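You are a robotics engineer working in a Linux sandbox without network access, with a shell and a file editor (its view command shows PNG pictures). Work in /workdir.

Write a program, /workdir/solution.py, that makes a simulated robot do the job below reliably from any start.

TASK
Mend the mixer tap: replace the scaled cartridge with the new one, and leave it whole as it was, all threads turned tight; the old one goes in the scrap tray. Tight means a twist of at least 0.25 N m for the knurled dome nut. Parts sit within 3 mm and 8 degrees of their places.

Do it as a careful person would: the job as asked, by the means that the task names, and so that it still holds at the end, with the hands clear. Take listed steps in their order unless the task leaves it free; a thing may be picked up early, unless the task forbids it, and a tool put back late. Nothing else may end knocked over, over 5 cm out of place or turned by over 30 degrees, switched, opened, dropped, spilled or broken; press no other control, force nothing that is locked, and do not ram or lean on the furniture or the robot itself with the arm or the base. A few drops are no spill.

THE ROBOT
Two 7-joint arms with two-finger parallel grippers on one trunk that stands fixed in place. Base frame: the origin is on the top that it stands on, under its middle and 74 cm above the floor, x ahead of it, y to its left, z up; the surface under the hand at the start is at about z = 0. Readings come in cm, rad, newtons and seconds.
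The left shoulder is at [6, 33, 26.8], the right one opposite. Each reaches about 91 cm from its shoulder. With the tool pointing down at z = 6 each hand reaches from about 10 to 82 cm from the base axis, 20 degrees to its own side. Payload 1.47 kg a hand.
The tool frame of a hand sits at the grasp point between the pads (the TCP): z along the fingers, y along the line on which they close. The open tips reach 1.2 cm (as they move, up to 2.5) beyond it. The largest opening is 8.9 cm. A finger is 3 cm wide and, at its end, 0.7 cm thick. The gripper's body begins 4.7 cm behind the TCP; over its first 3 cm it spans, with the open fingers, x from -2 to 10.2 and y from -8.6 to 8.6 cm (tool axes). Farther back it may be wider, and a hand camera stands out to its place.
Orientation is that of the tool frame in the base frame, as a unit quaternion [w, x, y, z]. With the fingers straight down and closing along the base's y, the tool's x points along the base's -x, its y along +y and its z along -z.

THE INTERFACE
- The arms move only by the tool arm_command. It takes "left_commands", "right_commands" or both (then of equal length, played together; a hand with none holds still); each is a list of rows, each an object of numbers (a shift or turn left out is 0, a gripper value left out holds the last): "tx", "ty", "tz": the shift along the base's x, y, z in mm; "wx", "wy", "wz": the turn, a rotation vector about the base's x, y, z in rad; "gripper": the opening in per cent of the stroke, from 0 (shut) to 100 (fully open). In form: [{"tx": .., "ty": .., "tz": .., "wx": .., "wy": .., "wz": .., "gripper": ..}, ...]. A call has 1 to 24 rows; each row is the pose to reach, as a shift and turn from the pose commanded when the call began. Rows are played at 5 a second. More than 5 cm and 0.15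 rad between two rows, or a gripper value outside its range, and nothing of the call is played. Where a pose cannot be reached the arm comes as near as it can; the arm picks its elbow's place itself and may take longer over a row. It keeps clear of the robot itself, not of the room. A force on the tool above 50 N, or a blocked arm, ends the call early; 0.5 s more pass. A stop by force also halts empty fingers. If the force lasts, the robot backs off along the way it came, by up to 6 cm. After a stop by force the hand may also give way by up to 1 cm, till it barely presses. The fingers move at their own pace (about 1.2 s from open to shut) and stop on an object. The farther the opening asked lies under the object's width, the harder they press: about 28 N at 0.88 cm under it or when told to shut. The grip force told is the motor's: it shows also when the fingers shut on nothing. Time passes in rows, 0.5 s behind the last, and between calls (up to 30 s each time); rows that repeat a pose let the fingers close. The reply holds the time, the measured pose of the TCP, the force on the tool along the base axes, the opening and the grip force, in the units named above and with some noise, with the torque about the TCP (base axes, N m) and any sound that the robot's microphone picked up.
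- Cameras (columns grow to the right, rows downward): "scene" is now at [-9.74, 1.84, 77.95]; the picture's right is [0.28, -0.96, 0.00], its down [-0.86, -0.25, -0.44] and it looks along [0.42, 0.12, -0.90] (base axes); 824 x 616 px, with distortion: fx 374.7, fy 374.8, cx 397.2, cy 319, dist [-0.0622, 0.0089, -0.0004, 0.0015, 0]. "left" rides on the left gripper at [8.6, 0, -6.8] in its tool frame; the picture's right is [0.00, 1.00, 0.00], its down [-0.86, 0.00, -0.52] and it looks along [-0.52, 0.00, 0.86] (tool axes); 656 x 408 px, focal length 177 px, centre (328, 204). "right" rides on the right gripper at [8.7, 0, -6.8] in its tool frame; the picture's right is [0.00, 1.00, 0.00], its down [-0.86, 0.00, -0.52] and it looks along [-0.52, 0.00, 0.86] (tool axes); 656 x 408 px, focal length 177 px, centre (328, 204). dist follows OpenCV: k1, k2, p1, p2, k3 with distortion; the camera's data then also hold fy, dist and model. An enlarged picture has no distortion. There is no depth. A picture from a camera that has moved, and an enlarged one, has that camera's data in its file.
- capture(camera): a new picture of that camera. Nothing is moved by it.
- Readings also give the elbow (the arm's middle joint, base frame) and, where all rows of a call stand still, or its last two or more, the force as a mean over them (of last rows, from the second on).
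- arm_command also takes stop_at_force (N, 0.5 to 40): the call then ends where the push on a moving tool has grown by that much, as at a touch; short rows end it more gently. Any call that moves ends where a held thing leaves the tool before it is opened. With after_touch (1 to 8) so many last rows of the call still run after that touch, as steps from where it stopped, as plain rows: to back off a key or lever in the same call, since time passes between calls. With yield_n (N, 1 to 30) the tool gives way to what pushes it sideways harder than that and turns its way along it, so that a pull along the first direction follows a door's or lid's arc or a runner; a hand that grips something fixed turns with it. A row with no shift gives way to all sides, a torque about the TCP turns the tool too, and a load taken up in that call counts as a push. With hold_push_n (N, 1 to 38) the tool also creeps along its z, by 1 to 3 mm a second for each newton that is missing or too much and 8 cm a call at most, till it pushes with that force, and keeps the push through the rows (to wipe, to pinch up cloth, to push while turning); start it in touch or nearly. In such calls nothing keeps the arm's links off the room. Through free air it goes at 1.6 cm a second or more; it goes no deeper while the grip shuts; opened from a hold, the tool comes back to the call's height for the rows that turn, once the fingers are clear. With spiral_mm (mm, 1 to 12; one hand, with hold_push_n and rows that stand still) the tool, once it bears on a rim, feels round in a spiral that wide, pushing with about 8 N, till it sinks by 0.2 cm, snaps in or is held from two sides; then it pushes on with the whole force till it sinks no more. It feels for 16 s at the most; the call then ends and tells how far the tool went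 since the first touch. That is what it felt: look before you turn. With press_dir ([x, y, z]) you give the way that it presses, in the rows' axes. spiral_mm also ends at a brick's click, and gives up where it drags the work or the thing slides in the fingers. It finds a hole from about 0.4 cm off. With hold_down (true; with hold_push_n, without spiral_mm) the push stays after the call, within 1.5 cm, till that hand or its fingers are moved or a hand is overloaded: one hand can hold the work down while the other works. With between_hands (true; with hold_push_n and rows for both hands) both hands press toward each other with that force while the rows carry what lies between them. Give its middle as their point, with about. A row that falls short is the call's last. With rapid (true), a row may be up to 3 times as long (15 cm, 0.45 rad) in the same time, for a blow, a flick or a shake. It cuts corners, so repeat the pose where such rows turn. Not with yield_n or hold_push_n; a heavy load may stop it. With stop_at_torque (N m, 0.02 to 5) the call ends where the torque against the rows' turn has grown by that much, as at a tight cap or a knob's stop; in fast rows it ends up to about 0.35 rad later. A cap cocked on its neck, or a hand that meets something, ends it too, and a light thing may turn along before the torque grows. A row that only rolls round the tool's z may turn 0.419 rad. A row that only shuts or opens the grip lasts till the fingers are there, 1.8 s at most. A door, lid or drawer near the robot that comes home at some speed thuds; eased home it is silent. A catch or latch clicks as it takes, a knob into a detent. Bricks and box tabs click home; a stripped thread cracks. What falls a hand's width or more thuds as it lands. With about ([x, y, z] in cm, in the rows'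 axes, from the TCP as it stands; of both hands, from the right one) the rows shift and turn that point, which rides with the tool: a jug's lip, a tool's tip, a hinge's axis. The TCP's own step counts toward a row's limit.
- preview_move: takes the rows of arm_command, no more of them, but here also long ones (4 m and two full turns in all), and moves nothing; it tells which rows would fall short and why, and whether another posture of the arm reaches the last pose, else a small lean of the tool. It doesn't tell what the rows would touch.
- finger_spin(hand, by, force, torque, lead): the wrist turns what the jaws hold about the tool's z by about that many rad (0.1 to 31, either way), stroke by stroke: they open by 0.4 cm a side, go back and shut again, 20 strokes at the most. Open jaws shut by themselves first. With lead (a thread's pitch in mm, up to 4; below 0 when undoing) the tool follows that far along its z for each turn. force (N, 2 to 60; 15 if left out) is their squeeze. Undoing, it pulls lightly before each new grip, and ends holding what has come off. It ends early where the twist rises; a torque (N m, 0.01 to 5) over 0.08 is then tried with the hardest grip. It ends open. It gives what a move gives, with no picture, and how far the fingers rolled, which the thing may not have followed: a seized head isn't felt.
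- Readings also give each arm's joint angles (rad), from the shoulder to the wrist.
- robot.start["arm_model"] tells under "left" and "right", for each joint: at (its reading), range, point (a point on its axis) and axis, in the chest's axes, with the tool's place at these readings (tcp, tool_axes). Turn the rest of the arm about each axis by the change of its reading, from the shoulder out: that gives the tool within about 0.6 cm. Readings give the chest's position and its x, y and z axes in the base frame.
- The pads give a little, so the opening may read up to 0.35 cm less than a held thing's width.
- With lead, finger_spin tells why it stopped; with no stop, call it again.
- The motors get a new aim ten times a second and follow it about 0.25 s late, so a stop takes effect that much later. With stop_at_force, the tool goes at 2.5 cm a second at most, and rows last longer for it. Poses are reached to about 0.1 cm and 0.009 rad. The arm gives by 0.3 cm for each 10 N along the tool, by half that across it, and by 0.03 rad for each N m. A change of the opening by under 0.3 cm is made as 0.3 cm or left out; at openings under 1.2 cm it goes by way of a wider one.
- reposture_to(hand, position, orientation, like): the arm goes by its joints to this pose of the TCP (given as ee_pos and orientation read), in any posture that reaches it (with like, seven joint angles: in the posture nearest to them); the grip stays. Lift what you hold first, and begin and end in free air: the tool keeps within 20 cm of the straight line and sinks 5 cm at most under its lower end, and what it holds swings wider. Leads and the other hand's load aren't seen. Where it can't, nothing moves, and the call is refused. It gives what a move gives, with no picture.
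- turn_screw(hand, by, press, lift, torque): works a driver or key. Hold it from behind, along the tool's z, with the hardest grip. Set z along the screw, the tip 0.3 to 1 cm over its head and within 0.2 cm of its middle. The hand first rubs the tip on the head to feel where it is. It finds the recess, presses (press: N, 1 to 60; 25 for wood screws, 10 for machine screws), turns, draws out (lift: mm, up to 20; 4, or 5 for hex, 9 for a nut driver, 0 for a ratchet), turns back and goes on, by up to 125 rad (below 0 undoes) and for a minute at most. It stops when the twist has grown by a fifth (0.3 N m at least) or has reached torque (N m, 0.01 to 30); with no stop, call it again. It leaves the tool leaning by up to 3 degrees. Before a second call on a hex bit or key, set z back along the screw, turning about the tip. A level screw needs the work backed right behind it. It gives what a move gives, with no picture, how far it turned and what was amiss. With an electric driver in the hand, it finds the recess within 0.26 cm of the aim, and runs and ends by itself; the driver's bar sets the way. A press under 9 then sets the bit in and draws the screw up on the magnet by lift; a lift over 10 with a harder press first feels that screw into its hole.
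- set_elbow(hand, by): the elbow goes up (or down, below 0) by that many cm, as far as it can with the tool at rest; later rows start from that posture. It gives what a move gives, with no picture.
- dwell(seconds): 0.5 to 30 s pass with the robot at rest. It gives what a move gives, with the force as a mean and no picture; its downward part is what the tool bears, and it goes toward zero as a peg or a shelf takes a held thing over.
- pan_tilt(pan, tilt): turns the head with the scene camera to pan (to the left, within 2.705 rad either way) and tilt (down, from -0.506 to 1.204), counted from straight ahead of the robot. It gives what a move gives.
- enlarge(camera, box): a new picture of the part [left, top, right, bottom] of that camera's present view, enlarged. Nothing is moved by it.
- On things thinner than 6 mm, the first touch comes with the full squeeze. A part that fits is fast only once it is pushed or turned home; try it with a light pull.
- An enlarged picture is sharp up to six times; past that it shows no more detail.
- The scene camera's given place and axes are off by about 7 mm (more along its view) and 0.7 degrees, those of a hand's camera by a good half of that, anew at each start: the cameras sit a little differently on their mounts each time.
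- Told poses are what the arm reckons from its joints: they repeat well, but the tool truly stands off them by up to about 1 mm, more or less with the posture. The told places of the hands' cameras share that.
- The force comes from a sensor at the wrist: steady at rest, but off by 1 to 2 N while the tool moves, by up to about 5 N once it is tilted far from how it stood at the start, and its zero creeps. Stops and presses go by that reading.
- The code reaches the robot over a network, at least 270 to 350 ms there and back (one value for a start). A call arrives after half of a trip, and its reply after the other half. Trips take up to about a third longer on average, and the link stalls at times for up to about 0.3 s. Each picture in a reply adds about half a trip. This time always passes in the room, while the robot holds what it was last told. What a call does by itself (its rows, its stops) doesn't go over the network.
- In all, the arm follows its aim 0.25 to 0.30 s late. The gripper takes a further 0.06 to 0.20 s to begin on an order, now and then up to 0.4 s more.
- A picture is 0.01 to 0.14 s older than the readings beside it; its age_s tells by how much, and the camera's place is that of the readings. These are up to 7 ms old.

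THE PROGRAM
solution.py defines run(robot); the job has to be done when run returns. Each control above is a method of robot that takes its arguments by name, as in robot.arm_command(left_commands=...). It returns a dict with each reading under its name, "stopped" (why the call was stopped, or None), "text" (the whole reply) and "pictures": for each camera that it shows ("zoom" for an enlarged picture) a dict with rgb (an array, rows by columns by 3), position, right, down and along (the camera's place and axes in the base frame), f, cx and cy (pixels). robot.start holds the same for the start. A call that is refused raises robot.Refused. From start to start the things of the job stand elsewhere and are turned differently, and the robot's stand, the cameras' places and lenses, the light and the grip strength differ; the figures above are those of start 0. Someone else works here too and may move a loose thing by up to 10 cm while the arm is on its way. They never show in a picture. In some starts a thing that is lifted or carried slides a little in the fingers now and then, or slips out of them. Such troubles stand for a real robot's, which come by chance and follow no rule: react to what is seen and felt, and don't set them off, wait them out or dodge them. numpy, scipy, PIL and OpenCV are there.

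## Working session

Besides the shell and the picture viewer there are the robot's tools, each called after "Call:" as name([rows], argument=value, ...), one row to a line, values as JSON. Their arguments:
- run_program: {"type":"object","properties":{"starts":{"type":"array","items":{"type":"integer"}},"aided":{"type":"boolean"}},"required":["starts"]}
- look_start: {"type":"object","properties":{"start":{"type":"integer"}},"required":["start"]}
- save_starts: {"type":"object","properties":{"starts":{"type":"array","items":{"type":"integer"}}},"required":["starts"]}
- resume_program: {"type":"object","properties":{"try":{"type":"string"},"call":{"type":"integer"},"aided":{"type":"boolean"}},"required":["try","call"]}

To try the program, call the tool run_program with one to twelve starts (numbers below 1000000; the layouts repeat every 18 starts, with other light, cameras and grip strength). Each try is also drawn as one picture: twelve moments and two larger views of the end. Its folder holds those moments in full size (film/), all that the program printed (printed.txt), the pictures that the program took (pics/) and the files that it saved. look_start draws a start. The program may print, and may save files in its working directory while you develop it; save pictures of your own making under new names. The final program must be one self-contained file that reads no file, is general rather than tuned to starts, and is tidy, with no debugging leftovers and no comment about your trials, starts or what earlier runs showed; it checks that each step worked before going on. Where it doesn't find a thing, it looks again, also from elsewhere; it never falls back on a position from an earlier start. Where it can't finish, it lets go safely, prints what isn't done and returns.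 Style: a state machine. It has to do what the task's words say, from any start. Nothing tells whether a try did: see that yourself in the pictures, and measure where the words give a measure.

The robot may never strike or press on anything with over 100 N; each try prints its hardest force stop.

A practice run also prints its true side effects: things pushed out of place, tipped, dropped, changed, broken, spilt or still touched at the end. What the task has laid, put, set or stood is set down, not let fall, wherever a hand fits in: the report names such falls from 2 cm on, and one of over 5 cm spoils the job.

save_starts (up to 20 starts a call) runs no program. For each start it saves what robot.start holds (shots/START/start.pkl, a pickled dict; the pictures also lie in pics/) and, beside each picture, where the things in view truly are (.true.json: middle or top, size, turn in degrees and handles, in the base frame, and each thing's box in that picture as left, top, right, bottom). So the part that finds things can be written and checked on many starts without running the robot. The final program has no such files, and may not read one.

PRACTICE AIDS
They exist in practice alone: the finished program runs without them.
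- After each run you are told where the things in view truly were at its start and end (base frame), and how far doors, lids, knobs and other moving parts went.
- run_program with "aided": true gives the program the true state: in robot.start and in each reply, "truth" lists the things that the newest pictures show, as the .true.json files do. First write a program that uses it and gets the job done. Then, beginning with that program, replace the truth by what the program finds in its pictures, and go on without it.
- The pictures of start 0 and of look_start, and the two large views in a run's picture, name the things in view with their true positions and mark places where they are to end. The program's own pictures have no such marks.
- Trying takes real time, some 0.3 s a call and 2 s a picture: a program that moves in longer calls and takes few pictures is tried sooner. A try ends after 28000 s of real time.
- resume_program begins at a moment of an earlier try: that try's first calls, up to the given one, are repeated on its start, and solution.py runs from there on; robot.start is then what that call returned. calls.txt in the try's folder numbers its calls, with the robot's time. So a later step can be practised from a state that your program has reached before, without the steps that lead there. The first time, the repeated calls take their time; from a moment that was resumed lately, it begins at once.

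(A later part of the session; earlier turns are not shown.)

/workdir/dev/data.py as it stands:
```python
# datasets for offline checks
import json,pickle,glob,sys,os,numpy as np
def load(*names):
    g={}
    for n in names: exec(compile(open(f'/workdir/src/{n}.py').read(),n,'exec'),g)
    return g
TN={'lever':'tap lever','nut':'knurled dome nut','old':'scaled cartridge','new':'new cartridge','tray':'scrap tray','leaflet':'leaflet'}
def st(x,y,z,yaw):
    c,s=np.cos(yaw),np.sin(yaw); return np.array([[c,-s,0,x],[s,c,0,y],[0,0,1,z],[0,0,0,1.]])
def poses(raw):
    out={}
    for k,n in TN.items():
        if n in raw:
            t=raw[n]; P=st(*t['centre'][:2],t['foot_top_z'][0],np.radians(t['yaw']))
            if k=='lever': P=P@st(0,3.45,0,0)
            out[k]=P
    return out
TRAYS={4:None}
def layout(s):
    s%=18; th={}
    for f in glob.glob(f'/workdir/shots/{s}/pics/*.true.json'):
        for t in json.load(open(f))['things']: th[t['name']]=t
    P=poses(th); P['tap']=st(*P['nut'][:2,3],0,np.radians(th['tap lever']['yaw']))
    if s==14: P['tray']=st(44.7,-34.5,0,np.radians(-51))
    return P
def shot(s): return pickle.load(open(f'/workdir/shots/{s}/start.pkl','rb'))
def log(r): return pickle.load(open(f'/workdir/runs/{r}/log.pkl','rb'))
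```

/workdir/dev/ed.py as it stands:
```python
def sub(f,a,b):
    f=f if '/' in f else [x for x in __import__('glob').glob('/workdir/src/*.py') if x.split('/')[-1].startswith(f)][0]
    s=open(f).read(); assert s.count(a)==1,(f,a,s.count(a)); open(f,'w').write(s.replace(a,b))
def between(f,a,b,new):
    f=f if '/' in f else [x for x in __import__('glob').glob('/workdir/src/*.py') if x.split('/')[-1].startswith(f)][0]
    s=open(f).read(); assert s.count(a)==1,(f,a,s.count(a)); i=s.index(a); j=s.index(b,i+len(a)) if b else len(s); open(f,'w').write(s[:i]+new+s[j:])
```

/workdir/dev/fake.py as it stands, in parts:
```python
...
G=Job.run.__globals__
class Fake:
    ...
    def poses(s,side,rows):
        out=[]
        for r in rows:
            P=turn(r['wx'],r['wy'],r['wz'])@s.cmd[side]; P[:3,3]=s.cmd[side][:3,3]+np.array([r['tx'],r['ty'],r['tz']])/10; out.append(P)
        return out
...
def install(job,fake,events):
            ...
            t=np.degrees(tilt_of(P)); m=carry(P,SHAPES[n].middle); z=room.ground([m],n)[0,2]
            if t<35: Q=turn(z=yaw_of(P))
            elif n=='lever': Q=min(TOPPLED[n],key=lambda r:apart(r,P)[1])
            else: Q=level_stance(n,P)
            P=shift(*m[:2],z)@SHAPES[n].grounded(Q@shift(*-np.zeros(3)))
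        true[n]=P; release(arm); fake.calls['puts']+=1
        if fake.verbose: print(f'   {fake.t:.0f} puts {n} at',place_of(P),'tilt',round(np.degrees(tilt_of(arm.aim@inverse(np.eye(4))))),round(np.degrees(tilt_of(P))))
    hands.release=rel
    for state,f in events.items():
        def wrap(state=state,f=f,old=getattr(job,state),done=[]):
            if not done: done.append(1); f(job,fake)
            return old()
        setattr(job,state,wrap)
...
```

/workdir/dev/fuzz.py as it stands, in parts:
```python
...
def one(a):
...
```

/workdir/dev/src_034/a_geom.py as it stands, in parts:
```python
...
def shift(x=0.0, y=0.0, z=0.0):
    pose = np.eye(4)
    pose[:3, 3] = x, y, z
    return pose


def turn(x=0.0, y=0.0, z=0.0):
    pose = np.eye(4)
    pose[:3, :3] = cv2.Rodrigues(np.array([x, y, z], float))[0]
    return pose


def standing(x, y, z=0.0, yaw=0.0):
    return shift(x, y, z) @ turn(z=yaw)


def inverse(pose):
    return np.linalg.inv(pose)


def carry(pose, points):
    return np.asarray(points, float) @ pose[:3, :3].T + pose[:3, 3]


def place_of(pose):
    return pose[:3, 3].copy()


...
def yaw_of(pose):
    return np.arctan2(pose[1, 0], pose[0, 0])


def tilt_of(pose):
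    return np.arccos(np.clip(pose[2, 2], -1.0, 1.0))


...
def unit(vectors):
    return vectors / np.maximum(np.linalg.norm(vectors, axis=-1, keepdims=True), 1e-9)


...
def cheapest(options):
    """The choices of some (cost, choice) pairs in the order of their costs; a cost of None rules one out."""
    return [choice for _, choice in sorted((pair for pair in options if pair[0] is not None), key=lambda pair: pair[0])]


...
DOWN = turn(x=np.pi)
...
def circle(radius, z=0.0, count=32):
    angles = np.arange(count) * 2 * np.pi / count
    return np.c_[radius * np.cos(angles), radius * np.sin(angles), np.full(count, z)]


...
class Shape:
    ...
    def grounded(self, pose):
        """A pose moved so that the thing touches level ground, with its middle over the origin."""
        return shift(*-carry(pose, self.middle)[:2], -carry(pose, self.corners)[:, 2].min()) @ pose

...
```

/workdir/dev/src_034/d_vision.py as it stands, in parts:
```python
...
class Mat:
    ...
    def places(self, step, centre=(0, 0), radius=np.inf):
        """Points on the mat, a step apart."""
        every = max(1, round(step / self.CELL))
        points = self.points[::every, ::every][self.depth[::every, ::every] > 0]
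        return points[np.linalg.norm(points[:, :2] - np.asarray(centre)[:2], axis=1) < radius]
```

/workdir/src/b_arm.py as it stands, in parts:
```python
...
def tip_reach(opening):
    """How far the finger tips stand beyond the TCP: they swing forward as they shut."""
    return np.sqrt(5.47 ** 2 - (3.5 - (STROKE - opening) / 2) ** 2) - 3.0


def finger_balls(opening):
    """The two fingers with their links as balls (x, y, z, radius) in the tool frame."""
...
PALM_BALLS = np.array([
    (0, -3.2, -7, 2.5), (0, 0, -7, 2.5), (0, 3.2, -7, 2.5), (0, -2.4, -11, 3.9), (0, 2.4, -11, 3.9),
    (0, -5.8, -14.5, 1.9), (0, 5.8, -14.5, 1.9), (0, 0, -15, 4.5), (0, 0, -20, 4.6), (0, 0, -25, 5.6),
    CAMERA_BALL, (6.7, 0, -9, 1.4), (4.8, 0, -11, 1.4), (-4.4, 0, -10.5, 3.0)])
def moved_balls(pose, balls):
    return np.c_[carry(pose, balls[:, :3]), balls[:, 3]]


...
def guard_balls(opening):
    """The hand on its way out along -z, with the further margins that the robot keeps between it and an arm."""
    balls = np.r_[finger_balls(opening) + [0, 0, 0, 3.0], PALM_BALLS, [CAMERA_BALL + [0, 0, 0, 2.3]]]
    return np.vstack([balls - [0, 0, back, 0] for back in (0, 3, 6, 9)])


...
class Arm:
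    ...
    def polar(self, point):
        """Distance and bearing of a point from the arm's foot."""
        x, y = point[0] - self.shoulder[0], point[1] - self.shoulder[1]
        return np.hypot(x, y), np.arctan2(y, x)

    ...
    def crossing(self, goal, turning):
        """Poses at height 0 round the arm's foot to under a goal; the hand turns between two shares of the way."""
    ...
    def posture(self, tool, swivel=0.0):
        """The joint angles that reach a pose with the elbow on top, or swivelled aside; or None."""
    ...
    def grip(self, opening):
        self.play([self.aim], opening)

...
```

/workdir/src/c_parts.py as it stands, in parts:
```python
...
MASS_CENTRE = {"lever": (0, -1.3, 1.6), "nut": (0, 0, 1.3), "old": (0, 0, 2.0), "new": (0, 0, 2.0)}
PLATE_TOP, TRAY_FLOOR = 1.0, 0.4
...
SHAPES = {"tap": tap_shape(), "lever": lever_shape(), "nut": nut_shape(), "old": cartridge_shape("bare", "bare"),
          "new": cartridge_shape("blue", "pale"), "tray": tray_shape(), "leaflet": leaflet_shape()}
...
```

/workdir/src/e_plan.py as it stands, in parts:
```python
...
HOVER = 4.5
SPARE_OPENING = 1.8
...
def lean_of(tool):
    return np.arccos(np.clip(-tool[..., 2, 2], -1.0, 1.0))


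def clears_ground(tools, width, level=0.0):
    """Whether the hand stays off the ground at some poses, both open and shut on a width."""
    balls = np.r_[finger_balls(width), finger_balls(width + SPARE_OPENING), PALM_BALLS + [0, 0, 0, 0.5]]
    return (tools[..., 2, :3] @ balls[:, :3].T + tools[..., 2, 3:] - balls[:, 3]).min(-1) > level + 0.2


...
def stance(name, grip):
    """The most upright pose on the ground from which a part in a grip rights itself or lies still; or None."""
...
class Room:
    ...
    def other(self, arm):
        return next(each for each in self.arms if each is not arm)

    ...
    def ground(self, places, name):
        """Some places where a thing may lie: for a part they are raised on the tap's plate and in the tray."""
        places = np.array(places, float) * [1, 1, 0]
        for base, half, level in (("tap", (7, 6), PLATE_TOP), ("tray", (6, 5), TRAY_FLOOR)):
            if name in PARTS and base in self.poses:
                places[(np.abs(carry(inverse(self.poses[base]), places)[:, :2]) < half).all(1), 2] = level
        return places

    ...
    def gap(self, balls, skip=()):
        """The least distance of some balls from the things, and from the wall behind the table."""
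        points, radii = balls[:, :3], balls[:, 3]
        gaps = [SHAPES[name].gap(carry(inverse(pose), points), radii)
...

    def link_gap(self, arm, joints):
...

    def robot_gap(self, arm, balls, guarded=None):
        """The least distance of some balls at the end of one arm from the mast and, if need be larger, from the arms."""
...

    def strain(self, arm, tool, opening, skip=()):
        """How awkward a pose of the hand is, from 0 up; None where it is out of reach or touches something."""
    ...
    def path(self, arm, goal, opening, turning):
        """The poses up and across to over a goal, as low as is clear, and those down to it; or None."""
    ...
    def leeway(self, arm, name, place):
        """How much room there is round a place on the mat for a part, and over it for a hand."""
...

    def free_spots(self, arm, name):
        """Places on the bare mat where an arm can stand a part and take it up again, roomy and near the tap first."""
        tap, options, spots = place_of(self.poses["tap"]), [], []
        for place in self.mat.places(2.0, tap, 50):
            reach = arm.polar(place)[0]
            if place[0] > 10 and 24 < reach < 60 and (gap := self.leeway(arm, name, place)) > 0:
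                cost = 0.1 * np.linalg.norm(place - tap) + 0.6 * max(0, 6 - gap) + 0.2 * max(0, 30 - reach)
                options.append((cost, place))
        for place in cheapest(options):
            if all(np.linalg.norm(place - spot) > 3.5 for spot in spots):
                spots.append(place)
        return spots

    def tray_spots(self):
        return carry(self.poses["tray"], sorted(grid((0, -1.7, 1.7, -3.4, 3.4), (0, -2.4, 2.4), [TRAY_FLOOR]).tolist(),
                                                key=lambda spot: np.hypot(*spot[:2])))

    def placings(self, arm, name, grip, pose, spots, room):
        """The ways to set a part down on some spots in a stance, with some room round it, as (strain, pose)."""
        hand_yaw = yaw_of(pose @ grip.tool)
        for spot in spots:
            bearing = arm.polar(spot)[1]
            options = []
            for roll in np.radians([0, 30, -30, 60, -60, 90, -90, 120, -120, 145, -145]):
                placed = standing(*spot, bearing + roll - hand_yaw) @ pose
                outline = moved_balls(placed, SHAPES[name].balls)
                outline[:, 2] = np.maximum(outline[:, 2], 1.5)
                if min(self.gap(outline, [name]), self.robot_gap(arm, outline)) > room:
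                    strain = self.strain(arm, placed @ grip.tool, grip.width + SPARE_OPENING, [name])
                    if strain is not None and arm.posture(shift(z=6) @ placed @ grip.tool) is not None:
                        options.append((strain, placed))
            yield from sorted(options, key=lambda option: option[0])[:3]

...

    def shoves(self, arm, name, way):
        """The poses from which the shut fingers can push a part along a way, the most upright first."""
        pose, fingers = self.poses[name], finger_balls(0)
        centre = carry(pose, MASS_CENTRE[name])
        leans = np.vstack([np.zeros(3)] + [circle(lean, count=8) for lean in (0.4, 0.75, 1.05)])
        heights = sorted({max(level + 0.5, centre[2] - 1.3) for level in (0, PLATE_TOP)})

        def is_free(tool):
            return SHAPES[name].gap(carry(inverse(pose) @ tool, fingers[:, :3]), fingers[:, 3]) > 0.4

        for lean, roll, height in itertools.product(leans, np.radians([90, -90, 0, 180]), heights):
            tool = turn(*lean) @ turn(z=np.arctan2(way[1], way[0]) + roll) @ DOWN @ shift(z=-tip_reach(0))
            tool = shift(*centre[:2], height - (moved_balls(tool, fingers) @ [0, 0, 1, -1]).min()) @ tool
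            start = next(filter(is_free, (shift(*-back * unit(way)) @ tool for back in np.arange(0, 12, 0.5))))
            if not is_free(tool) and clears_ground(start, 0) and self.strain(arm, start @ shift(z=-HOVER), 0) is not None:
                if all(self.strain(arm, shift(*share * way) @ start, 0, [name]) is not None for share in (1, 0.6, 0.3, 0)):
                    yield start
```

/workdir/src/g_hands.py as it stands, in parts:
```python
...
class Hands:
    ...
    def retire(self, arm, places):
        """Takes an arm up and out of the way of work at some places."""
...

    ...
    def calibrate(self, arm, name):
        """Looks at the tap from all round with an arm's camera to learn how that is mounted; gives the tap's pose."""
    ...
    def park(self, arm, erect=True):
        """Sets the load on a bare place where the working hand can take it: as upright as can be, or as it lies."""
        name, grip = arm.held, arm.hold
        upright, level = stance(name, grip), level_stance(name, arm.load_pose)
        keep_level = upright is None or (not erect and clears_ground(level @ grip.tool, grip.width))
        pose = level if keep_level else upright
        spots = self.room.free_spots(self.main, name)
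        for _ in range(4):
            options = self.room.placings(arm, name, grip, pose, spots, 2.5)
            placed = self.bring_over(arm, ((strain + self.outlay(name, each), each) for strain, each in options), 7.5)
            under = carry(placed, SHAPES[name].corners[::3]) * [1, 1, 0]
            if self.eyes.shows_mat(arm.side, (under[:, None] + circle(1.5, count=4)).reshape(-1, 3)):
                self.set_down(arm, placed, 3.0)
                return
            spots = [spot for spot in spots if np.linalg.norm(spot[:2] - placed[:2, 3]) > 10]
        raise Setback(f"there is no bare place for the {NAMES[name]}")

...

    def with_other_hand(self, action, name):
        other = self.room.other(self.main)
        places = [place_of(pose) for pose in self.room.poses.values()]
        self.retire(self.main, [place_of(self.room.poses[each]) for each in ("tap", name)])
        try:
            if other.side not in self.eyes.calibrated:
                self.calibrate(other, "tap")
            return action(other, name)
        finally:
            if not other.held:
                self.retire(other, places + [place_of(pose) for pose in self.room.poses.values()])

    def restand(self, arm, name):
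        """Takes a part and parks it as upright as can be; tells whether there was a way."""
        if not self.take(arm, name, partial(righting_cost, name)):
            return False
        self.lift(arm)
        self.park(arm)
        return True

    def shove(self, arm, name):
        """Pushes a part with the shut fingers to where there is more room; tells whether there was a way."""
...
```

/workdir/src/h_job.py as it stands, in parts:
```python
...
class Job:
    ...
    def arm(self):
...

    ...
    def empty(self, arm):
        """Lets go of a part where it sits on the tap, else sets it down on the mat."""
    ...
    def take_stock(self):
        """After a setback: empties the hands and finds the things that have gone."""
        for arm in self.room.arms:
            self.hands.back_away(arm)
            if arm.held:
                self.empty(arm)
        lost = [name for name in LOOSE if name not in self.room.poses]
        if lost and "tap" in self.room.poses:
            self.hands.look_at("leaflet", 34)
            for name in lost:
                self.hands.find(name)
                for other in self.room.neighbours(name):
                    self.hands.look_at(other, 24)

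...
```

```bash
cd /workdir/dev; cat vis.py | head -40; time (python fake.py 0 1 2 3 4 5 6 7 8 > f1.txt & python fake.py 9 10 11 12 13 14 15 16 17 > f2.txt; wait); cat f1.txt f2.txt | cut -c1-330
```

```text
import sys,time; sys.path.insert(0,'/workdir/dev')
from data import *
globals().update(load(*[os.path.basename(f)[:-3] for f in sorted(glob.glob('/workdir/src/*.py'))]))
np.set_printoptions(precision=2,suppress=True,linewidth=190,legacy='1.25')
class StillLink:
    def __init__(s,start): s.now=start; s.pictures=dict(start['pictures']); s.sounds=[]
def world(start):
    l=StillLink(start); arms=[Arm(l,s) for s in ('right','left')]; room=Room(arms); return l,room,Eyes(l,room)
def draw(view,items,hidden=lambda v,p:np.zeros(len(p),bool),k=1.0,text=''):
    im=cv2.resize(np.ascontiguousarray(view.rgb[...,::-1]),None,fx=k,fy=k,interpolation=cv2.INTER_CUBIC)
    for n,P in items:
        sh=SHAPES[n] if isinstance(n,str) else n
        p,t=sh.edges(carry(inverse(P),view.eye)); p=carry(P,p); t=t@P[:3,:3].T
        if not len(p): continue
        ok=~hidden(view,p)
        for u in view.project(p[ok]): cv2.circle(im,tuple(np.round(((u+.5)*k-.5)*16).astype(int).clip(-30000,30000)),int(16*1.2),(0,255,255),-1,cv2.LINE_AA,4)
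    cv2.putText(im,text,(3,16),cv2.FONT_HERSHEY_SIMPLEX,0.6,(255,0,255),2)
    return im
def sheet(ims,cols,out='/workdir/dev/m.png',w=None):
    w=w or ims[0].shape[1]; ims=[cv2.resize(i,(w,int(w*i.shape[0]/i.shape[1])),interpolation=cv2.INTER_AREA) for i in ims]
    h=max(i.shape[0] for i in ims); ims=[np.pad(i,((0,h-i.shape[0]),(0,0),(0,0))) for i in ims]
    while len(ims)%cols: ims.append(np.zeros_like(ims[0]))
    cv2.imwrite(out,np.vstack([np.hstack(ims[k:k+cols]) for k in range(0,len(ims),cols)]))
def err(n,P,T):
    d=min((inverse(T)@P@turn(z=a) for a in ALIKE_TURNS.get(n,[0,np.pi] if n=='tray' else [0])),key=lambda d:np.linalg.norm(rotvec_of(d)))
    return f"{carry(P,SHAPES[n].middle)-carry(T,SHAPES[n].middle)}{np.degrees(rotvec_of(d)).round(0)}"
0 right idle [18.99 55.51 38.  ] [ 0.32 -1.11 -0.6 ] gap 6.0 sim 231s cpu 22s {'short': 0, 'swivel': 0.61, 'moves': 120, 'rep': 11, 'shots': 8, 'puts': 7, 'range1 1.4': -1.6, 'range-1 1.4': -1.6} ['The dome nut withstands 0.50 N m.', 'The tap is mended.'] []
1 left idle [ 31.11 -26.27  38.  ] [ 0.22 -0.71  0.03] gap 6.0 sim 261s cpu 14s {'short': 0, 'swivel': 0.5, 'moves': 134, 'rep': 17, 'shots': 8, 'puts': 8, 'range1 5.0': 0.1, 'range-1 5.0': 0.1} ['The dome nut withstands 0.50 N m.', 'The tap is mended.'] []
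2 right idle [28.52 46.01 38.  ] [ 0.84 -1.1  -0.6 ] gap 6.0 sim 237s cpu 14s {'short': 0, 'swivel': 0.47, 'moves': 120, 'rep': 19, 'shots': 8, 'puts': 7, 'range1 4.8': -0.0, 'range-1 4.8': -0.0} ['The dome nut withstands 0.50 N m.', 'The tap is mended.'] []
3 right idle [24.39 51.37 38.  ] [ 0.58 -1.11 -0.6 ] gap 6.0 sim 245s cpu 12s {'short': 0, 'swivel': 0.74, 'moves': 122, 'rep': 18, 'shots': 8, 'puts': 7, 'range1 5.0': 0.1, 'range-1 5.0': 0.1} ['The dome nut withstands 0.50 N m.', 'The tap is mended.'] []
4 left idle [ 31.11 -26.26  38.  ] [ 0.26 -0.71 -0.  ] gap 6.0 sim 271s cpu 15s {'short': 0, 'swivel': 0.68, 'moves': 134, 'rep': 20, 'shots': 8, 'puts': 8, 'range1 5.0': 0.1, 'range-1 5.0': 0.1} ['The dome nut withstands 0.50 N m.', 'The tap is mended.'] []
5 right idle [40.77 23.67 38.  ] [ 0.26 -0.38 -0.  ] gap 6.0 sim 237s cpu 21s {'short': 0, 'swivel': 0.65, 'moves': 121, 'rep': 17, 'shots': 8, 'puts': 7, 'range1 4.8': -0.0, 'range-1 4.8': -0.0} ['The dome nut withstands 0.50 N m.', 'The tap is mended.'] []
6 right idle [31.1  26.27 38.  ] [ 0.26 -0.71  0.  ] gap 6.0 sim 248s cpu 11s {'short': 0, 'swivel': 0.59, 'moves': 122, 'rep': 17, 'shots': 8, 'puts': 7, 'range1 5.0': -0.3, 'range-1 5.0': -0.3} ['The dome nut withstands 0.50 N m.', 'The tap is mended.'] []
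7 left idle [ 31.11 -26.26  38.  ] [ 0.21 -0.71  0.03] gap 6.0 sim 237s cpu 12s {'short': 0, 'swivel': 0.55, 'moves': 121, 'rep': 15, 'shots': 8, 'puts': 7, 'range1 5.0': 0.1, 'range-1 5.0': 0.1} ['The dome nut withstands 0.50 N m.', 'The tap is mended.'] []
8 left idle [-0.74 -7.89 38.  ] [ 0.47 -1.1   0.6 ] gap 3.7 sim 241s cpu 11s {'short': 0, 'swivel': 0.5, 'moves': 120, 'rep': 18, 'shots': 8, 'puts': 7, 'range1 5.0': 0.1, 'range-1 5.0': 0.1} ['The dome nut withstands 0.50 N m.', 'The tap is mended.'] []
9 right idle [28.52 19.97 38.  ] [ 0.52 -0.71 -0.  ] gap 6.0 sim 236s cpu 12s {'short': 0, 'swivel': 0.63, 'moves': 121, 'rep': 17, 'shots': 8, 'puts': 7, 'range1 5.0': -0.1, 'range-1 5.0': -0.1} ['The dome nut withstands 0.50 N m.', 'The tap is mended.'] []
10 right idle [28.52 46.   38.  ] [ 0.84 -1.1  -0.6 ] gap 6.0 sim 232s cpu 12s {'short': 0, 'swivel': 0.56, 'moves': 120, 'rep': 16, 'shots': 8, 'puts': 7, 'range1 4.8': 0.0, 'range-1 4.8': 0.0} ['The dome nut withstands 0.50 N m.', 'The tap is mended.'] []
11 right idle [28.5  19.99 38.  ] [ 0.52 -0.71 -0.  ] gap 6.0 sim 233s cpu 12s {'short': 0, 'swivel': 0.65, 'moves': 119, 'rep': 18, 'shots': 8, 'puts': 7, 'range1 5.0': -0.1, 'range-1 5.0': -0.1} ['The dome nut withstands 0.50 N m.', 'The tap is mended.'] []
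12 right idle [31.13 39.74 38.  ] [ 1.11 -1.11 -0.6 ] gap 6.0 sim 241s cpu 40s {'short': 0, 'swivel': 0.73, 'moves': 120, 'rep': 21, 'shots': 8, 'puts': 7, 'range1 4.8': 0.0, 'range-1 4.8': 0.0} ['The dome nut withstands 0.50 N m.', 'The tap is mended.'] []
13 right idle [31.11 26.26 38.  ] [ 0.26 -0.71 -0.  ] gap 6.0 sim 283s cpu 14s {'short': 0, 'swivel': 0.73, 'moves': 138, 'rep': 22, 'shots': 8, 'puts': 8, 'range1 5.0': -0.3, 'range-1 5.0': -0.3} ['The dome nut withstands 0.50 N m.', 'The tap is mended.'] []
14 right idle [31.11 26.28 38.  ] [ 0.26 -0.71 -0.  ] gap 6.0 sim 271s cpu 14s {'short': 0, 'swivel': 0.72, 'moves': 135, 'rep': 20, 'shots': 8, 'puts': 8, 'range1 5.0': 0.1, 'range-1 5.0': 0.1} ['The dome nut withstands 0.50 N m.', 'The tap is mended.'] []
15 right idle [24.38 51.38 38.  ] [ 0.59 -1.11 -0.6 ] gap 3.7 sim 249s cpu 11s {'short': 0, 'swivel': 0.55, 'moves': 121, 'rep': 21, 'shots': 8, 'puts': 7, 'range1 5.0': 0.1, 'range-1 5.0': 0.1} ['The dome nut withstands 0.50 N m.', 'The tap is mended.'] []
16 right idle [28.51 46.   38.  ] [ 0.85 -1.11 -0.6 ] gap 4.1 sim 238s cpu 16s {'short': 0, 'swivel': 0.53, 'moves': 121, 'rep': 18, 'shots': 8, 'puts': 7, 'range1 5.0': -0.1, 'range-1 5.0': -0.1} ['The dome nut withstands 0.50 N m.', 'The tap is mended.'] []
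17 left idle [ 19.   -55.52  38.  ] [ 0.32 -1.11 -0.6 ] gap 6.0 sim 241s cpu 11s {'short': 0, 'swivel': 0.63, 'moves': 120, 'rep': 20, 'shots': 8, 'puts': 7, 'range1 5.0': -0.5, 'range-1 5.0': -0.5} ['The dome nut withstands 0.50 N m.', 'The tap is mended.'] []
real	2m23.847s
user	4m7.946s
sys	0m0.728s
```

```bash
cd /workdir/dev; for f in fuzz_topple.txt fuzz_moved.txt; do echo $f $(grep -c ' ok ' $f) $(grep -c FAIL $f); cut -d' ' -f1 $f | sort -n | sed -n '1p;$p'; done; cp fuzz_topple.txt fuzz_topple_old.txt; cp fuzz_moved.txt fuzz_moved_old.txt; grep FAIL fuzz_topple_old.txt | cut -c1-260; (python fuzz.py topple 0 72 > f1.txt 2>&1; python fuzz.py moved 0 54 > f2.txt 2>&1) ; cat f1.txt f2.txt | cut -c1-400
```

```text
fuzz_topple.txt 5 1
0
5
fuzz_moved.txt 71 1
100
171
1 L1 FAIL [(('scrap_old', 'old'), 'tilt', 90, 'tap', array([ 1.8, -9.6]), 'foot', 29.0, 'leaf', 14.4)] gap 6.0 sim 271 cpu 198 puts 2 sw 0.66 short 0 [('the scaled cartridge slipped out of the fingers.', 1), ('the scaled cartridge lies where no hand can get at
Still running in the background as job /tmp/bash_jobs.1000/119550a93869 (pid 14907).
```

```bash
cd /workdir/dev; cat /tmp/bash_jobs.1000/119550a93869/rc 2>/dev/null; ps aux | grep fuzz | head -5; cat f1.txt f2.txt | cut -c1-420
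```

```text
agent    15061  0.0  0.0   4320  2652 ?        S    21:49   0:00 grep fuzz
1 L1 FAIL [(('scrap_old', 'old'), 'tilt', 90, 'tap', array([ 1.8, -9.6]), 'foot', 29.0, 'leaf', 14.4)] gap 6.0 sim 179 cpu 30 puts 2 sw 0.66 short 0 [('the scaled cartridge slipped out of the fingers.', 1), ('generator raised StopIteration\n', 1)]
28 L10 FAIL [(('fit_cartridge', 'new'), 'tilt', 90, 'tap', array([ 1.7, -5.9]), 'foot', 32.0, 'leaf', 20.4)] gap 6.0 sim 199 cpu 16 puts 3 sw 0.74 short 0 [('the new cartridge slipped out of the fingers.', 1), ('generator raised StopIteration\n', 1)]
33 L15 FAIL [(('fit_lever', 'lever'), 'tilt', 90, 'tap', array([ 29.8, -21.8]), 'foot', 32.7, 'leaf', 9.2)] gap 3.7 sim 365 cpu 31 puts 9 sw 0.74 short 0 [('The dome nut withstands 0.50 N m.', 1), ('the lever slipped out of the fingers.', 1), ('there is no way to bring the lever to its place.', 6), ('setting the lever on; pressing the lever home; the last look', 1)]
36 L0 FAIL [(('scrap_old', 'old'), 'tilt', 90, 'tap', array([-1.4, -7.7]), 'foot', 19.0, 'leaf', 17.8)] gap 6.0 sim 176 cpu 32 puts 2 sw 0.61 short 0 [('the scaled cartridge slipped out of the fingers.', 1), ('generator raised StopIteration\n', 1)]
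30 L12 FAIL [(('remove_lever', 'lever'), 'tilt', 175, 'tap', array([10.3,  1.3]), 'foot', 40.0, 'leaf', 6.7)] gap 6.0 sim 1876 cpu 186 puts 5 sw 0.75 short 0 [('the lever slipped out of the fingers.', 1), ('The dome nut withstands 0.50 N m.', 1), ('the lever cannot be got into the right grip.', 7), ('setting the lever on; pressing the lever home; the last look', 1)]
46 L10 FAIL [(('fit_cartridge', 'new'), 'tilt', 90, 'tap', array([-4.9, -7.7]), 'foot', 31.5, 'leaf', 26.6)] gap 6.0 sim 197 cpu 14 puts 3 sw 0.74 short 0 [('the new cartridge slipped out of the fingers.', 1), ('generator raised StopIteration\n', 1)]
42 L6 FAIL [(('remove_lever', 'lever'), 'tilt', 175, 'tap', array([ 6.2, -3.6]), 'foot', 33.5, 'leaf', 13.7)] gap 4.2 sim 2004 cpu 248 puts 5 sw 0.73 short 0 [('the lever slipped out of the fingers.', 1), ('The dome nut withstands 0.50 N m.', 1), ('the lever cannot be got into the right grip.', 7), ('setting the lever on; pressing the lever home; the last look', 1)]
57 L3 FAIL [(('remove_lever', 'lever'), 'tilt', 90, 'tap', array([ 5.8, -8. ]), 'foot', 34.5, 'leaf', 12.2)] gap 6.0 sim 249 cpu 14 puts 5 sw 0.74 short 0 [('the lever slipped out of the fingers.', 1), ('The dome nut withstands 0.50 N m.', 1), ('generator raised StopIteration\n', 1)]
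9 right idle [28.52 19.97 38.  ] [ 0.52 -0.71 -0.  ] gap 6.0 sim 236s cpu 12s {'short': 0, 'swivel': 0.63, 'moves': 121, 'rep': 17, 'shots': 8, 'puts': 7, 'range1 5.0': -0.1, 'range-1 5.0': -0.1} ['The dome nut withstands 0.50 N m.', 'The tap is mended.'] []
10 right idle [28.52 46.   38.  ] [ 0.84 -1.1  -0.6 ] gap 6.0 sim 232s cpu 12s {'short': 0, 'swivel': 0.56, 'moves': 120, 'rep': 16, 'shots': 8, 'puts': 7, 'range1 4.8': 0.0, 'range-1 4.8': 0.0} ['The dome nut withstands 0.50 N m.', 'The tap is mended.'] []
11 right idle [28.5  19.99 38.  ] [ 0.52 -0.71 -0.  ] gap 6.0 sim 233s cpu 12s {'short': 0, 'swivel': 0.65, 'moves': 119, 'rep': 18, 'shots': 8, 'puts': 7, 'range1 5.0': -0.1, 'range-1 5.0': -0.1} ['The dome nut withstands 0.50 N m.', 'The tap is mended.'] []
12 right idle [31.13 39.74 38.  ] [ 1.11 -1.11 -0.6 ] gap 6.0 sim 241s cpu 40s {'short': 0, 'swivel': 0.73, 'moves': 120, 'rep': 21, 'shots': 8, 'puts': 7, 'range1 4.8': 0.0, 'range-1 4.8': 0.0} ['The dome nut withstands 0.50 N m.', 'The tap is mended.'] []
13 right idle [31.11 26.26 38.  ] [ 0.26 -0.71 -0.  ] gap 6.0 sim 283s cpu 14s {'short': 0, 'swivel': 0.73, 'moves': 138, 'rep': 22, 'shots': 8, 'puts': 8, 'range1 5.0': -0.3, 'range-1 5.0': -0.3} ['The dome nut withstands 0.50 N m.', 'The tap is mended.'] []
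14 right idle [31.11 26.28 38.  ] [ 0.26 -0.71 -0.  ] gap 6.0 sim 271s cpu 14s {'short': 0, 'swivel': 0.72, 'moves': 135, 'rep': 20, 'shots': 8, 'puts': 8, 'range1 5.0': 0.1, 'range-1 5.0': 0.1} ['The dome nut withstands 0.50 N m.', 'The tap is mended.'] []
15 right idle [24.38 51.38 38.  ] [ 0.59 -1.11 -0.6 ] gap 3.7 sim 249s cpu 11s {'short': 0, 'swivel': 0.55, 'moves': 121, 'rep': 21, 'shots': 8, 'puts': 7, 'range1 5.0': 0.1, 'range-1 5.0': 0.1} ['The dome nut withstands 0.50 N m.', 'The tap is mended.'] []
16 right idle [28.51 46.   38.  ] [ 0.85 -1.11 -0.6 ] gap 4.1 sim 238s cpu 16s {'short': 0, 'swivel': 0.53, 'moves': 121, 'rep': 18, 'shots': 8, 'puts': 7, 'range1 5.0': -0.1, 'range-1 5.0': -0.1} ['The dome nut withstands 0.50 N m.', 'The tap is mended.'] []
17 left idle [ 19.   -55.52  38.  ] [ 0.32 -1.11 -0.6 ] gap 6.0 sim 241s cpu 11s {'short': 0, 'swivel': 0.63, 'moves': 120, 'rep': 20, 'shots': 8, 'puts': 7, 'range1 5.0': -0.5, 'range-1 5.0': -0.5} ['The dome nut withstands 0.50 N m.', 'The tap is mended.'] []
```

```bash
kill -- -$(cat /tmp/bash_jobs.1000/119550a93869/pid) 2>/dev/null; cd /workdir/dev; cat ed.py; python - <<'E'
from ed import *
import re
p='/workdir/src/e_plan.py'; s=open(p).read()
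a=s.index('    def shoves(self'); 
s=s[:a]+'''    def shoves(self, arm, name, way):
        """The poses from which the shut fingers can push a part along a way, the most upright first."""
        pose, fingers = self.poses[name], finger_balls(0)
        centre, backs = carry(pose, MASS_CENTRE[name]), np.outer(np.arange(0, 12, 0.5), -unit(way))
        leans = np.vstack([np.zeros(3)] + [circle(lean, count=8) for lean in (0.4, 0.75, 1.05)])
        heights = sorted({max(level + 0.5, centre[2] - 1.3) for level in (0, PLATE_TOP)})

        def is_free(tool):
            return SHAPES[name].gap(carry(inverse(pose) @ tool, fingers[:, :3]), fingers[:, 3]) > 0.4

        for lean, roll, height in itertools.product(leans, np.radians([90, -90, 0, 180]), heights):
            tool = turn(*lean) @ turn(z=np.arctan2(way[1], way[0]) + roll) @ DOWN @ shift(z=-tip_reach(0))
            tool = shift(*centre[:2], height - (moved_balls(tool, fingers) @ [0, 0, 1, -1]).min()) @ tool
            start = next(filter(is_free, (shift(*back) @ tool for back in backs)), tool)
            if start is not tool and not is_free(tool) and clears_ground(start, 0):
                passed = [shift(*share * way) @ start for share in (1, 0.6, 0.3, 0)]
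                if all(self.strain(arm, each, 0, [name]) is not None for each in passed):
                    if self.strain(arm, start @ shift(z=-HOVER), 0) is not None:
                        yield start
'''
open(p,'w').write(s)
p='fake.py'; s=open(p).read()
s=s.replace('''    for state,f in events.items():''','''    shove=hands.shove
    def shv(arm,name):
        r=shove(arm,name)
        if r:
            P=room.last_seen[name]; m=carry(P,SHAPES[name].middle); z=room.ground([m],name)[0,2]
            true[name]=shift(*m[:2],z)@SHAPES[name].grounded(P); fake.calls['shoves']+=1
            if fake.verbose: print(f'   {fake.t:.0f} {arm.side} shoves {name} to',m,'lean',round(np.degrees(lean_of(arm.aim))))
        return r
    hands.shove=shv
    for state,f in events.items():''')
open(p,'w').write(s)
E
(timeout 500 python fuzz.py topple 30 1 > f1.txt 2>&1 & timeout 500 python fuzz.py topple 33 1 > f2.txt 2>&1; wait); cut -c1-300 f1.txt | head -50; cut -c1-300 f2.txt | head -50
```

```text
def sub(f,a,b):
    f=f if '/' in f else [x for x in __import__('glob').glob('/workdir/src/*.py') if x.split('/')[-1].startswith(f)][0]
    s=open(f).read(); assert s.count(a)==1,(f,a,s.count(a)); open(f,'w').write(s.replace(a,b))
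def between(f,a,b,new):
    f=f if '/' in f else [x for x in __import__('glob').glob('/workdir/src/*.py') if x.split('/')[-1].startswith(f)][0]
    s=open(f).read(); assert s.count(a)==1,(f,a,s.count(a)); i=s.index(a); j=s.index(b,i+len(a)) if b else len(s); open(f,'w').write(s[:i]+new+s[j:])
   52 right takes lever at [23.  -5.  12.4] tilt 0 lean 0 roll 0.5 w 3.8
DROP [(('remove_lever', 'lever'), 'tilt', 175, 'tap', array([10.3,  1.3]), 'foot', 40.0, 'leaf', 6.7)]
Setback in taking the lever off: the lever slipped out of the fingers.
   75 right takes nut at [23.  -5.   9.6] tilt 0 lean 0 roll 0.0 w 5.25
   103 puts nut at [22. 13.  0.] tilt 180 0
   111 right takes old at [23.  -5.   7.7] tilt 0 lean 22 roll 0.4 w 1.0
   129 puts old at [ 20.8 -38.7   0.4] tilt 158 0
   138 right takes new at [ 27.8 -19.1   0. ] tilt 0 lean 0 roll -1.2 w 1.0
   155 puts new at [23.  -5.   7.7] tilt 180 0
   164 right takes nut at [22. 13.  0.] tilt 0 lean 0 roll -0.0 w 5.25
   180 puts nut at [23.  -5.   9.6] tilt 180 0
   186 right takes nut at [23.  -5.   9.6] tilt 0 lean 0 roll 0.0 w 5.25
   197 puts nut at [23.   -5.    9.54] tilt 180 0
The dome nut withstands 0.50 N m.
   261 right shoves lever to [35.43 -2.41  1.29] lean 23
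   278 right takes lever at [35.03 -5.92  2.69] tilt 175 lean 49 roll 1.5 w 3.8
   301 puts lever at [24.9  14.57  0.72] tilt 117 22
   318 right takes lever at [24.9  14.57  0.72] tilt 22 lean 22 roll -2.1 w 3.8
   335 puts lever at [23.  -5.  12.4] tilt 180 0
The tap is mended.
30 L12 ok [(('remove_lever', 'lever'), 'tilt', 175, 'tap', array([10.3,  1.3]), 'foot', 40.0, 'leaf', 6.7)] gap 6.0 sim 355 cpu 41 puts 7 sw 0.75 short 0 
   51 right takes lever at [26.9 22.6 12.4] tilt 0 lean 0 roll -0.4 w 3.8
   68 puts lever at [ 30.22 -14.1    0.  ] tilt 180 0
   80 right takes nut at [26.9 22.6  9.6] tilt 0 lean 0 roll 0.1 w 5.25
   108 puts nut at [ 22. -13.   0.] tilt 180 0
   118 right takes old at [26.9 22.6  7.7] tilt 0 lean 0 roll -0.4 w 1.0
   133 puts old at [20.  -0.   0.4] tilt 180 0
   143 right takes new at [13.2 18.5  0. ] tilt 0 lean 0 roll -2.3 w 1.0
   158 puts new at [26.9 22.6  7.7] tilt 180 0
   169 right takes nut at [ 22. -13.   0.] tilt 0 lean 0 roll 1.3 w 5.25
   186 puts nut at [26.9 22.6  9.6] tilt 180 0
   192 right takes nut at [26.9 22.6  9.6] tilt 0 lean 0 roll 0.1 w 5.25
   203 puts nut at [26.9  22.6   9.54] tilt 180 0
The dome nut withstands 0.50 N m.
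   214 right takes lever at [ 30.22 -14.1    0.  ] tilt 0 lean 0 roll 1.5 w 3.8
DROP [(('fit_lever', 'lever'), 'tilt', 90, 'tap', array([ 29.8, -21.8]), 'foot', 32.7, 'leaf', 9.2)]
Setback in setting the lever on: the lever slipped out of the fingers.
   272 left takes lever at [ 30.58 -17.14   1.89] tilt 90 lean 9 roll -1.3 w 0.72
Setback in setting the lever on: there is no way to bring the lever to its place.
Setback in setting the lever on: there is no way to bring the lever to its place.
Setback in setting the lever on: there is no way to bring the lever to its place.
   294 puts lever at [30.48  7.54  1.89] tilt 171 90
   307 left takes lever at [30.48  7.54  1.89] tilt 90 lean 2 roll -1.6 w 0.72
Setback in setting the lever on: there is no way to bring the lever to its place.
   324 puts lever at [ 18.48 -16.46   1.89] tilt 178 90
   333 left takes lever at [ 18.48 -16.46   1.89] tilt 90 lean 2 roll -1.0 w 0.72
Setback in setting the lever on: there is no way to bring the lever to its place.
   348 puts lever at [ 33.06 -28.63   1.89] tilt 178 90
   355 left takes lever at [ 33.06 -28.63   1.89] tilt 90 lean 2 roll -0.5 w 0.72
Setback in setting the lever on: there is no way to bring the lever to its place.
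Not done: setting the lever on; pressing the lever home; the last look
33 L15 FAIL [(('fit_lever', 'lever'), 'tilt', 90, 'tap', array([ 29.8, -21.8]), 'foot', 32.7, 'leaf', 9.2)] gap 3.7 sim 365 cpu 27 puts 9 sw 0.74 short 0 [('The dome nut withstands 0.50 N m.', 1), ('the lever slipped out of the fingers.', 1), ('there is no way to bring the lever to its place.', 6), 
```

```bash
cd /workdir/dev; cat > z1.py <<'E'
import sys
from fuzz import *
H=G['Hands']; R=G['Room']
old=H.bring_over
def bo(self,arm,options,height):
    options=list(itertools.islice(options,36))
    try: return old(self,arm,iter(options),height)
    except Setback:
        room=self.room
        print('FAILED bring_over',arm.side,len(options),'from',place_of(arm.aim),'lean',lean_of(arm.aim),'joints',arm.joints)
        for strain,pose in sorted(options,key=lambda o:o[0])[:8]:
            goal=shift(z=height)@pose@arm.hold.tool
            print(' opt',round(strain,1),place_of(goal),'lean',round(lean_of(goal),2),'roll',round(arm.roll(goal),2),arm.posture(goal))
            for turning in ((0,1),(.5,1),(0,.5)):
                lv=arm.crossing(goal,turning)
                for h in (12,20,28,36):
                    print('   ',turning,h,''.join('x' if arm.posture(shift(z=h)@p) is None else '.' for p in lv), 'path',room.path(arm,goal,arm.opening,turning) is not None)
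        sys.exit()
H.bring_over=bo
one(('topple',int(sys.argv[1]),False))
E
timeout 500 python z1.py 33 | head -70
```

```text
FAILED bring_over right 1 from [ 30.22 -14.1   18.95] lean 2.1073424255447017e-08 joints [ 0.66 -0.53  0.    2.64 -0.    1.03 -1.46]
```

```bash
cd /workdir/dev; sed -i 's/    except Setback:/    except Setback as e:\n        if "no way" not in str(e): raise/' z1.py; timeout 500 python z1.py 33 | head -70
```

```text
FAILED bring_over left 0 from [ 32.61 -12.93   5.39] lean 0.1649124256385143 joints [ 1.06  0.47  0.04  1.94 -0.25  0.79 -1.19]
```

```bash
cd /workdir/dev; cat > z2.py <<'E'
import sys
from fuzz import *
H=G['Hands']; R=G['Room']
old=H.park
def pk(self,arm,erect=True):
    try: return old(self,arm,erect)
    except Setback as e:
        if 'no way' not in str(e): raise
        room=self.room; name,grip=arm.held,arm.hold
        pose=stance(name,grip); print(arm.side,'stance tilt',np.degrees(tilt_of(pose)),'lean',np.degrees(lean_of(pose@grip.tool)),'\n',pose@grip.tool)
        print({k:place_of(v) for k,v in room.poses.items()}, 'other at',place_of(room.other(arm).pose))
        spots=room.free_spots(self.main,name); print(len(spots))
        hand_yaw=yaw_of(pose@grip.tool)
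        for spot in spots[:40]:
            s=''
            for roll in np.radians([-145,-120,-90,-60,-30,0,30,60,90,120,145]):
                placed=standing(*spot,arm.polar(spot)[1]+roll-hand_yaw)@pose; tool=placed@grip.tool
                outline=moved_balls(placed,SHAPES[name].balls); outline[:,2]=np.maximum(outline[:,2],1.5)
                f,p=moved_balls(tool,finger_balls(2.5)),moved_balls(tool,PALM_BALLS)
                if min(room.gap(outline,[name]),room.robot_gap(arm,outline))<=2.5: s+='o'
                elif min(room.gap(f,[name]),room.gap(p)-.5)<.2: s+='g'
                elif room.robot_gap(arm,np.r_[f,p],moved_balls(tool,guard_balls(2.5)))<-.8: s+='r'
                elif arm.posture(tool) is None: s+='p'
                elif room.link_gap(arm,arm.posture(tool))<.5: s+='l'
                else: s+='.'
            print(spot,round(arm.polar(spot)[0]),s)
        sys.exit()
H.park=pk
one(('topple',int(sys.argv[1]),False))
E
timeout 500 python z2.py 33 | head -70
```

```text
left stance tilt 32.99999999999999 lean 58.77552508624195 
 [[ 0.2   0.53  0.83 -0.76]
 [ 0.98 -0.02 -0.22 -0.59]
 [-0.1   0.85 -0.52  3.32]
 [ 0.    0.    0.    1.  ]]
{'leaflet': array([48.8, 11.6,  0. ]), 'tray': array([20.,  0.,  0.]), 'tap': array([26.9, 22.6,  0. ]), 'old': array([20. , -0. ,  0.4]), 'new': array([26.9, 22.6,  7.7]), 'nut': array([26.9 , 22.6 ,  9.54])} other at [ 6.  3. 38.]
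4
[36. 17.  0.] 34 ooooooooooo
[12. 11.  0.] 23 rgooooggooo
[56. -3.  0.] 62 oogoooogooo
[52. -7.  0.] 61 ooooooooooo
```

```bash
cd /workdir/dev; python - <<'E'
from ed import *
between('e_plan','    def free_spots(self','    def tray_spots','''    def free_spots(self, arm, name, taker):
        """Bare places where an arm can stand a part for the taker to take it up again, roomy and near the tap first."""
        tap, options, spots = place_of(self.poses["tap"]), [], []
        for place in self.mat.places(2.0, tap, 50):
            reach = taker.polar(place)[0]
            if place[0] > 10 and 24 < reach < 60 and (gap := self.leeway(arm, name, place)) > 0:
                cost = 0.1 * np.linalg.norm(place - tap) + 0.6 * max(0, 6 - gap) + 0.2 * max(0, 30 - reach)
                options.append((cost, place))
        for place in cheapest(options):
            if all(np.linalg.norm(place - spot) > 3.5 for spot in spots):
                spots.append(place)
        return spots

''')
sub('g_hands','spots = self.room.free_spots(self.main, name)','spots = self.room.free_spots(arm, name, self.main)')
between('g_hands','    def with_other_hand(self','    def restand','''    def with_other_hand(self, action, name):
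        other, place = self.room.other(self.main), place_of(self.room.poses[name])
        self.retire(self.main, [place_of(self.room.poses["tap"]), place])
        try:
            if other.side not in self.eyes.calibrated:
                self.calibrate(other, "tap")
            return action(other, name)
        finally:
            if not other.held:
                self.make_way(other, place)

    def make_way(self, arm, *places):
        """Takes an arm away from all the things, and from some more places."""
        self.retire(arm, [*places, *map(place_of, self.room.poses.values())])

''')
sub('h_job','''            if arm.held:
                self.empty(arm)
        lost''','''            if arm.held:
                self.empty(arm)
                if arm is not self.arm:
                    self.hands.make_way(arm)
        lost''')
E
grep -n "free_spots" *.py | head; timeout 500 python fuzz.py topple 33 1 | cut -c1-300 | tail -12
```

```text
job0.py:119:        spots=s.room.free_spots(n,place_of(s.room.poses['tap']),{'lever':y0+np.array([0,np.pi/2,-np.pi/2]),'nut':[yaw_of(s.grip)*-1+s.arm.polar(place_of(s.room.poses['tap']))[1]]}.get(n,y0+np.arange(4)*np.pi/2))
mc.py:27:    n,name,count=a; job,fake=setup(n); room=job.room; job.spot=room.free_spots(job.arm,'lever')[0]; rng=np.random.default_rng(n); out=[]
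sol_031.py:1138:    def free_spots(self, arm, name):
sol_031.py:1619:        spots = self.room.free_spots(self.main, name)
x22.py:17:    options = [p for _, p in itertools.islice(room.placings(arm, name, arm.hold, pose_for(arm.hold), room.free_spots(arm, name), 5), 20)]
x22_old.py:17:    options = [p for _, p in itertools.islice(room.placings(arm, name, arm.hold, pose_for(arm.hold), room.free_spots(arm, name), 5), 20)]
z2.py:12:        spots=room.free_spots(self.main,name); print(len(spots))
      preview short [ 35.03 -17.25   8.38]
      preview short [ 35.03 -17.25   8.39]
      preview short [ 35.03 -17.25   8.39]
      preview short [ 35.03 -17.25   8.38]
      preview short [ 35.03 -17.25   8.38]
      preview short [ 35.03 -17.25   8.38]
      preview short [ 35.03 -17.25   8.38]
      preview short [ 35.03 -17.25   8.38]
      preview short [ 35.03 -17.25   8.38]
Setback in setting the lever on: the lever lies where no hand can get at it.
Not done: setting the lever on; pressing the lever home; the last look
33 L15 FAIL [(('fit_lever', 'lever'), 'tilt', 90, 'tap', array([ 29.8, -21.8]), 'foot', 32.7, 'leaf', 9.2)] gap 3.7 sim 466 cpu 170 puts 7 sw 0.98 short 238 [('The dome nut withstands 0.50 N m.', 1), ('the lever slipped out of the fingers.', 1), ('the lever lies where no hand can get at it.', 6), ('
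```

```bash
cd /workdir/dev; sed -i "s/room.free_spots(job.arm,'lever')/room.free_spots(job.arm,'lever',job.arm)/" mc.py; sed -i "s/room.free_spots(arm, name)/room.free_spots(arm, name, arm)/" x22.py; timeout 500 python fuzz.py topple 33 1 > f1.txt; cut -c1-200 f1.txt | uniq -c | sed -n '14,60p'
```

```text
      1    214 right takes lever at [ 30.22 -14.1    0.  ] tilt 0 lean 0 roll 1.5 w 3.8
      1 DROP [(('fit_lever', 'lever'), 'tilt', 90, 'tap', array([ 29.8, -21.8]), 'foot', 32.7, 'leaf', 9.2)]
      1 Setback in setting the lever on: the lever slipped out of the fingers.
      1    272 left takes lever at [ 30.58 -17.14   1.89] tilt 90 lean 9 roll -1.3 w 0.72
      1    287 puts lever at [ 28.66 -12.33   0.  ] tilt 121 0
     10       preview short [ 30.53 -17.25   7.8 ]
      1       preview short [ 30.53 -17.25   8.01]
      1       preview short [ 30.53 -17.25   7.8 ]
      3       preview short [ 30.53 -17.25   8.36]
      6       preview short [ 30.53 -17.25   8.35]
      1       preview short [ 30.53 -17.25   8.37]
      1       preview short [ 30.53 -17.25   7.97]
      1       preview short [ 30.53 -17.25   8.15]
      3       preview short [ 30.53 -17.25   8.36]
      1       preview short [ 30.53 -17.25   8.37]
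      1       preview short [ 30.53 -17.25   7.97]
      1       preview short [ 30.53 -17.25   8.15]
      3       preview short [ 30.53 -17.25   8.35]
      1       preview short [ 30.53 -17.25   8.15]
      3       preview short [ 30.53 -17.25   8.38]
      3       preview short [ 30.53 -17.25   8.36]
      1       preview short [ 30.53 -17.25   8.37]
      1       preview short [ 30.53 -17.25   7.97]
      1       preview short [ 30.53 -17.25   8.15]
      3       preview short [ 30.53 -17.25   8.35]
      2       preview short [ 30.53 -17.25   8.39]
      3       preview short [ 30.53 -17.25   8.36]
      2       preview short [ 30.53 -17.25   8.39]
      1 Setback in setting the lever on: the lever lies where no hand can get at it.
      1       preview short [ 30.53 -17.25  13.66]
      1       preview short [ 32.03 -17.25  13.66]
      1       preview short [ 33.53 -17.25  13.66]
      3       preview short [ 35.03 -17.25  13.66]
      9       preview short [ 35.03 -17.25   7.79]
      4       preview short [ 35.03 -17.25   8.39]
      4       preview short [ 35.03 -17.25   8.38]
      2       preview short [ 35.03 -17.25   8.39]
      4       preview short [ 35.03 -17.25   8.38]
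      2       preview short [ 35.03 -17.25   8.39]
      6       preview short [ 35.03 -17.25   8.38]
      1 Setback in setting the lever on: the lever lies where no hand can get at it.
      6       preview short [ 35.03 -17.25  13.66]
      9       preview short [ 35.03 -17.25   7.79]
      4       preview short [ 35.03 -17.25   8.39]
      4       preview short [ 35.03 -17.25   8.38]
      2       preview short [ 35.03 -17.25   8.39]
      4       preview short [ 35.03 -17.25   8.38]
```

```bash
cd /workdir/dev; python - <<'E'
from ed import *
sub('e_plan','''                    strain = self.strain(arm, placed @ grip.tool, grip.width + SPARE_OPENING, [name])
                    if strain is not None and arm.posture(shift(z=6) @ placed @ grip.tool) is not None:
                        options.append((strain, placed))
''','''                    tool = placed @ grip.tool
                    strain = self.strain(arm, tool, grip.width + SPARE_OPENING, [name])
                    leaving = (shift(z=6) @ tool @ shift(z=-back) for back in (0, HOVER))
                    if strain is not None and all(arm.posture(each) is not None for each in leaving):
                        options.append((strain, placed))
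''')
E
timeout 500 python fuzz.py topple 33 1 > f1.txt; cut -c1-200 f1.txt | uniq -c | sed -n '14,40p'; awk 'length>120 {print FILENAME": "FNR": "length}' ../src/*.py
```

```text
      1    214 right takes lever at [ 30.22 -14.1    0.  ] tilt 0 lean 0 roll 1.5 w 3.8
      1 DROP [(('fit_lever', 'lever'), 'tilt', 90, 'tap', array([ 29.8, -21.8]), 'foot', 32.7, 'leaf', 9.2)]
      1 Setback in setting the lever on: the lever slipped out of the fingers.
      1    272 left takes lever at [ 30.58 -17.14   1.89] tilt 90 lean 9 roll -1.3 w 0.72
      1 Setback in setting the lever on: there is no way to bring the lever to its place.
      1    290 puts lever at [ 23.76 -12.59   1.89] tilt 171 90
      1    318 right takes lever at [ 23.76 -12.59   1.89] tilt 90 lean 2 roll -1.2 w 0.72
      1    333 puts lever at [ 35.15 -23.7    0.  ] tilt 119 0
      1    344 right takes lever at [ 35.15 -23.7    0.  ] tilt 0 lean 7 roll 0.1 w 3.8
      1    360 puts lever at [ 30.22 -14.1    0.  ] tilt 173 0
      1    367 right takes lever at [ 30.22 -14.1    0.  ] tilt 0 lean 0 roll 1.5 w 3.8
      1    384 puts lever at [26.9 22.6 12.4] tilt 180 0
      1 The tap is mended.
      1 33 L15 ok [(('fit_lever', 'lever'), 'tilt', 90, 'tap', array([ 29.8, -21.8]), 'foot', 32.7, 'leaf', 9.2)] gap 3.4 sim 402 cpu 22 puts 10 sw 0.74 short 0 [('The dome nut withstands 0.50 N m.', 1), ('th
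../src/b_arm.py: 196: 121
../src/b_arm.py: 258: 125
../src/c_parts.py: 90: 125
../src/d_vision.py: 219: 121
../src/d_vision.py: 314: 123
../src/d_vision.py: 363: 122
../src/d_vision.py: 421: 122
../src/e_plan.py: 183: 121
../src/e_plan.py: 241: 122
../src/e_plan.py: 256: 127
../src/e_plan.py: 308: 121
```

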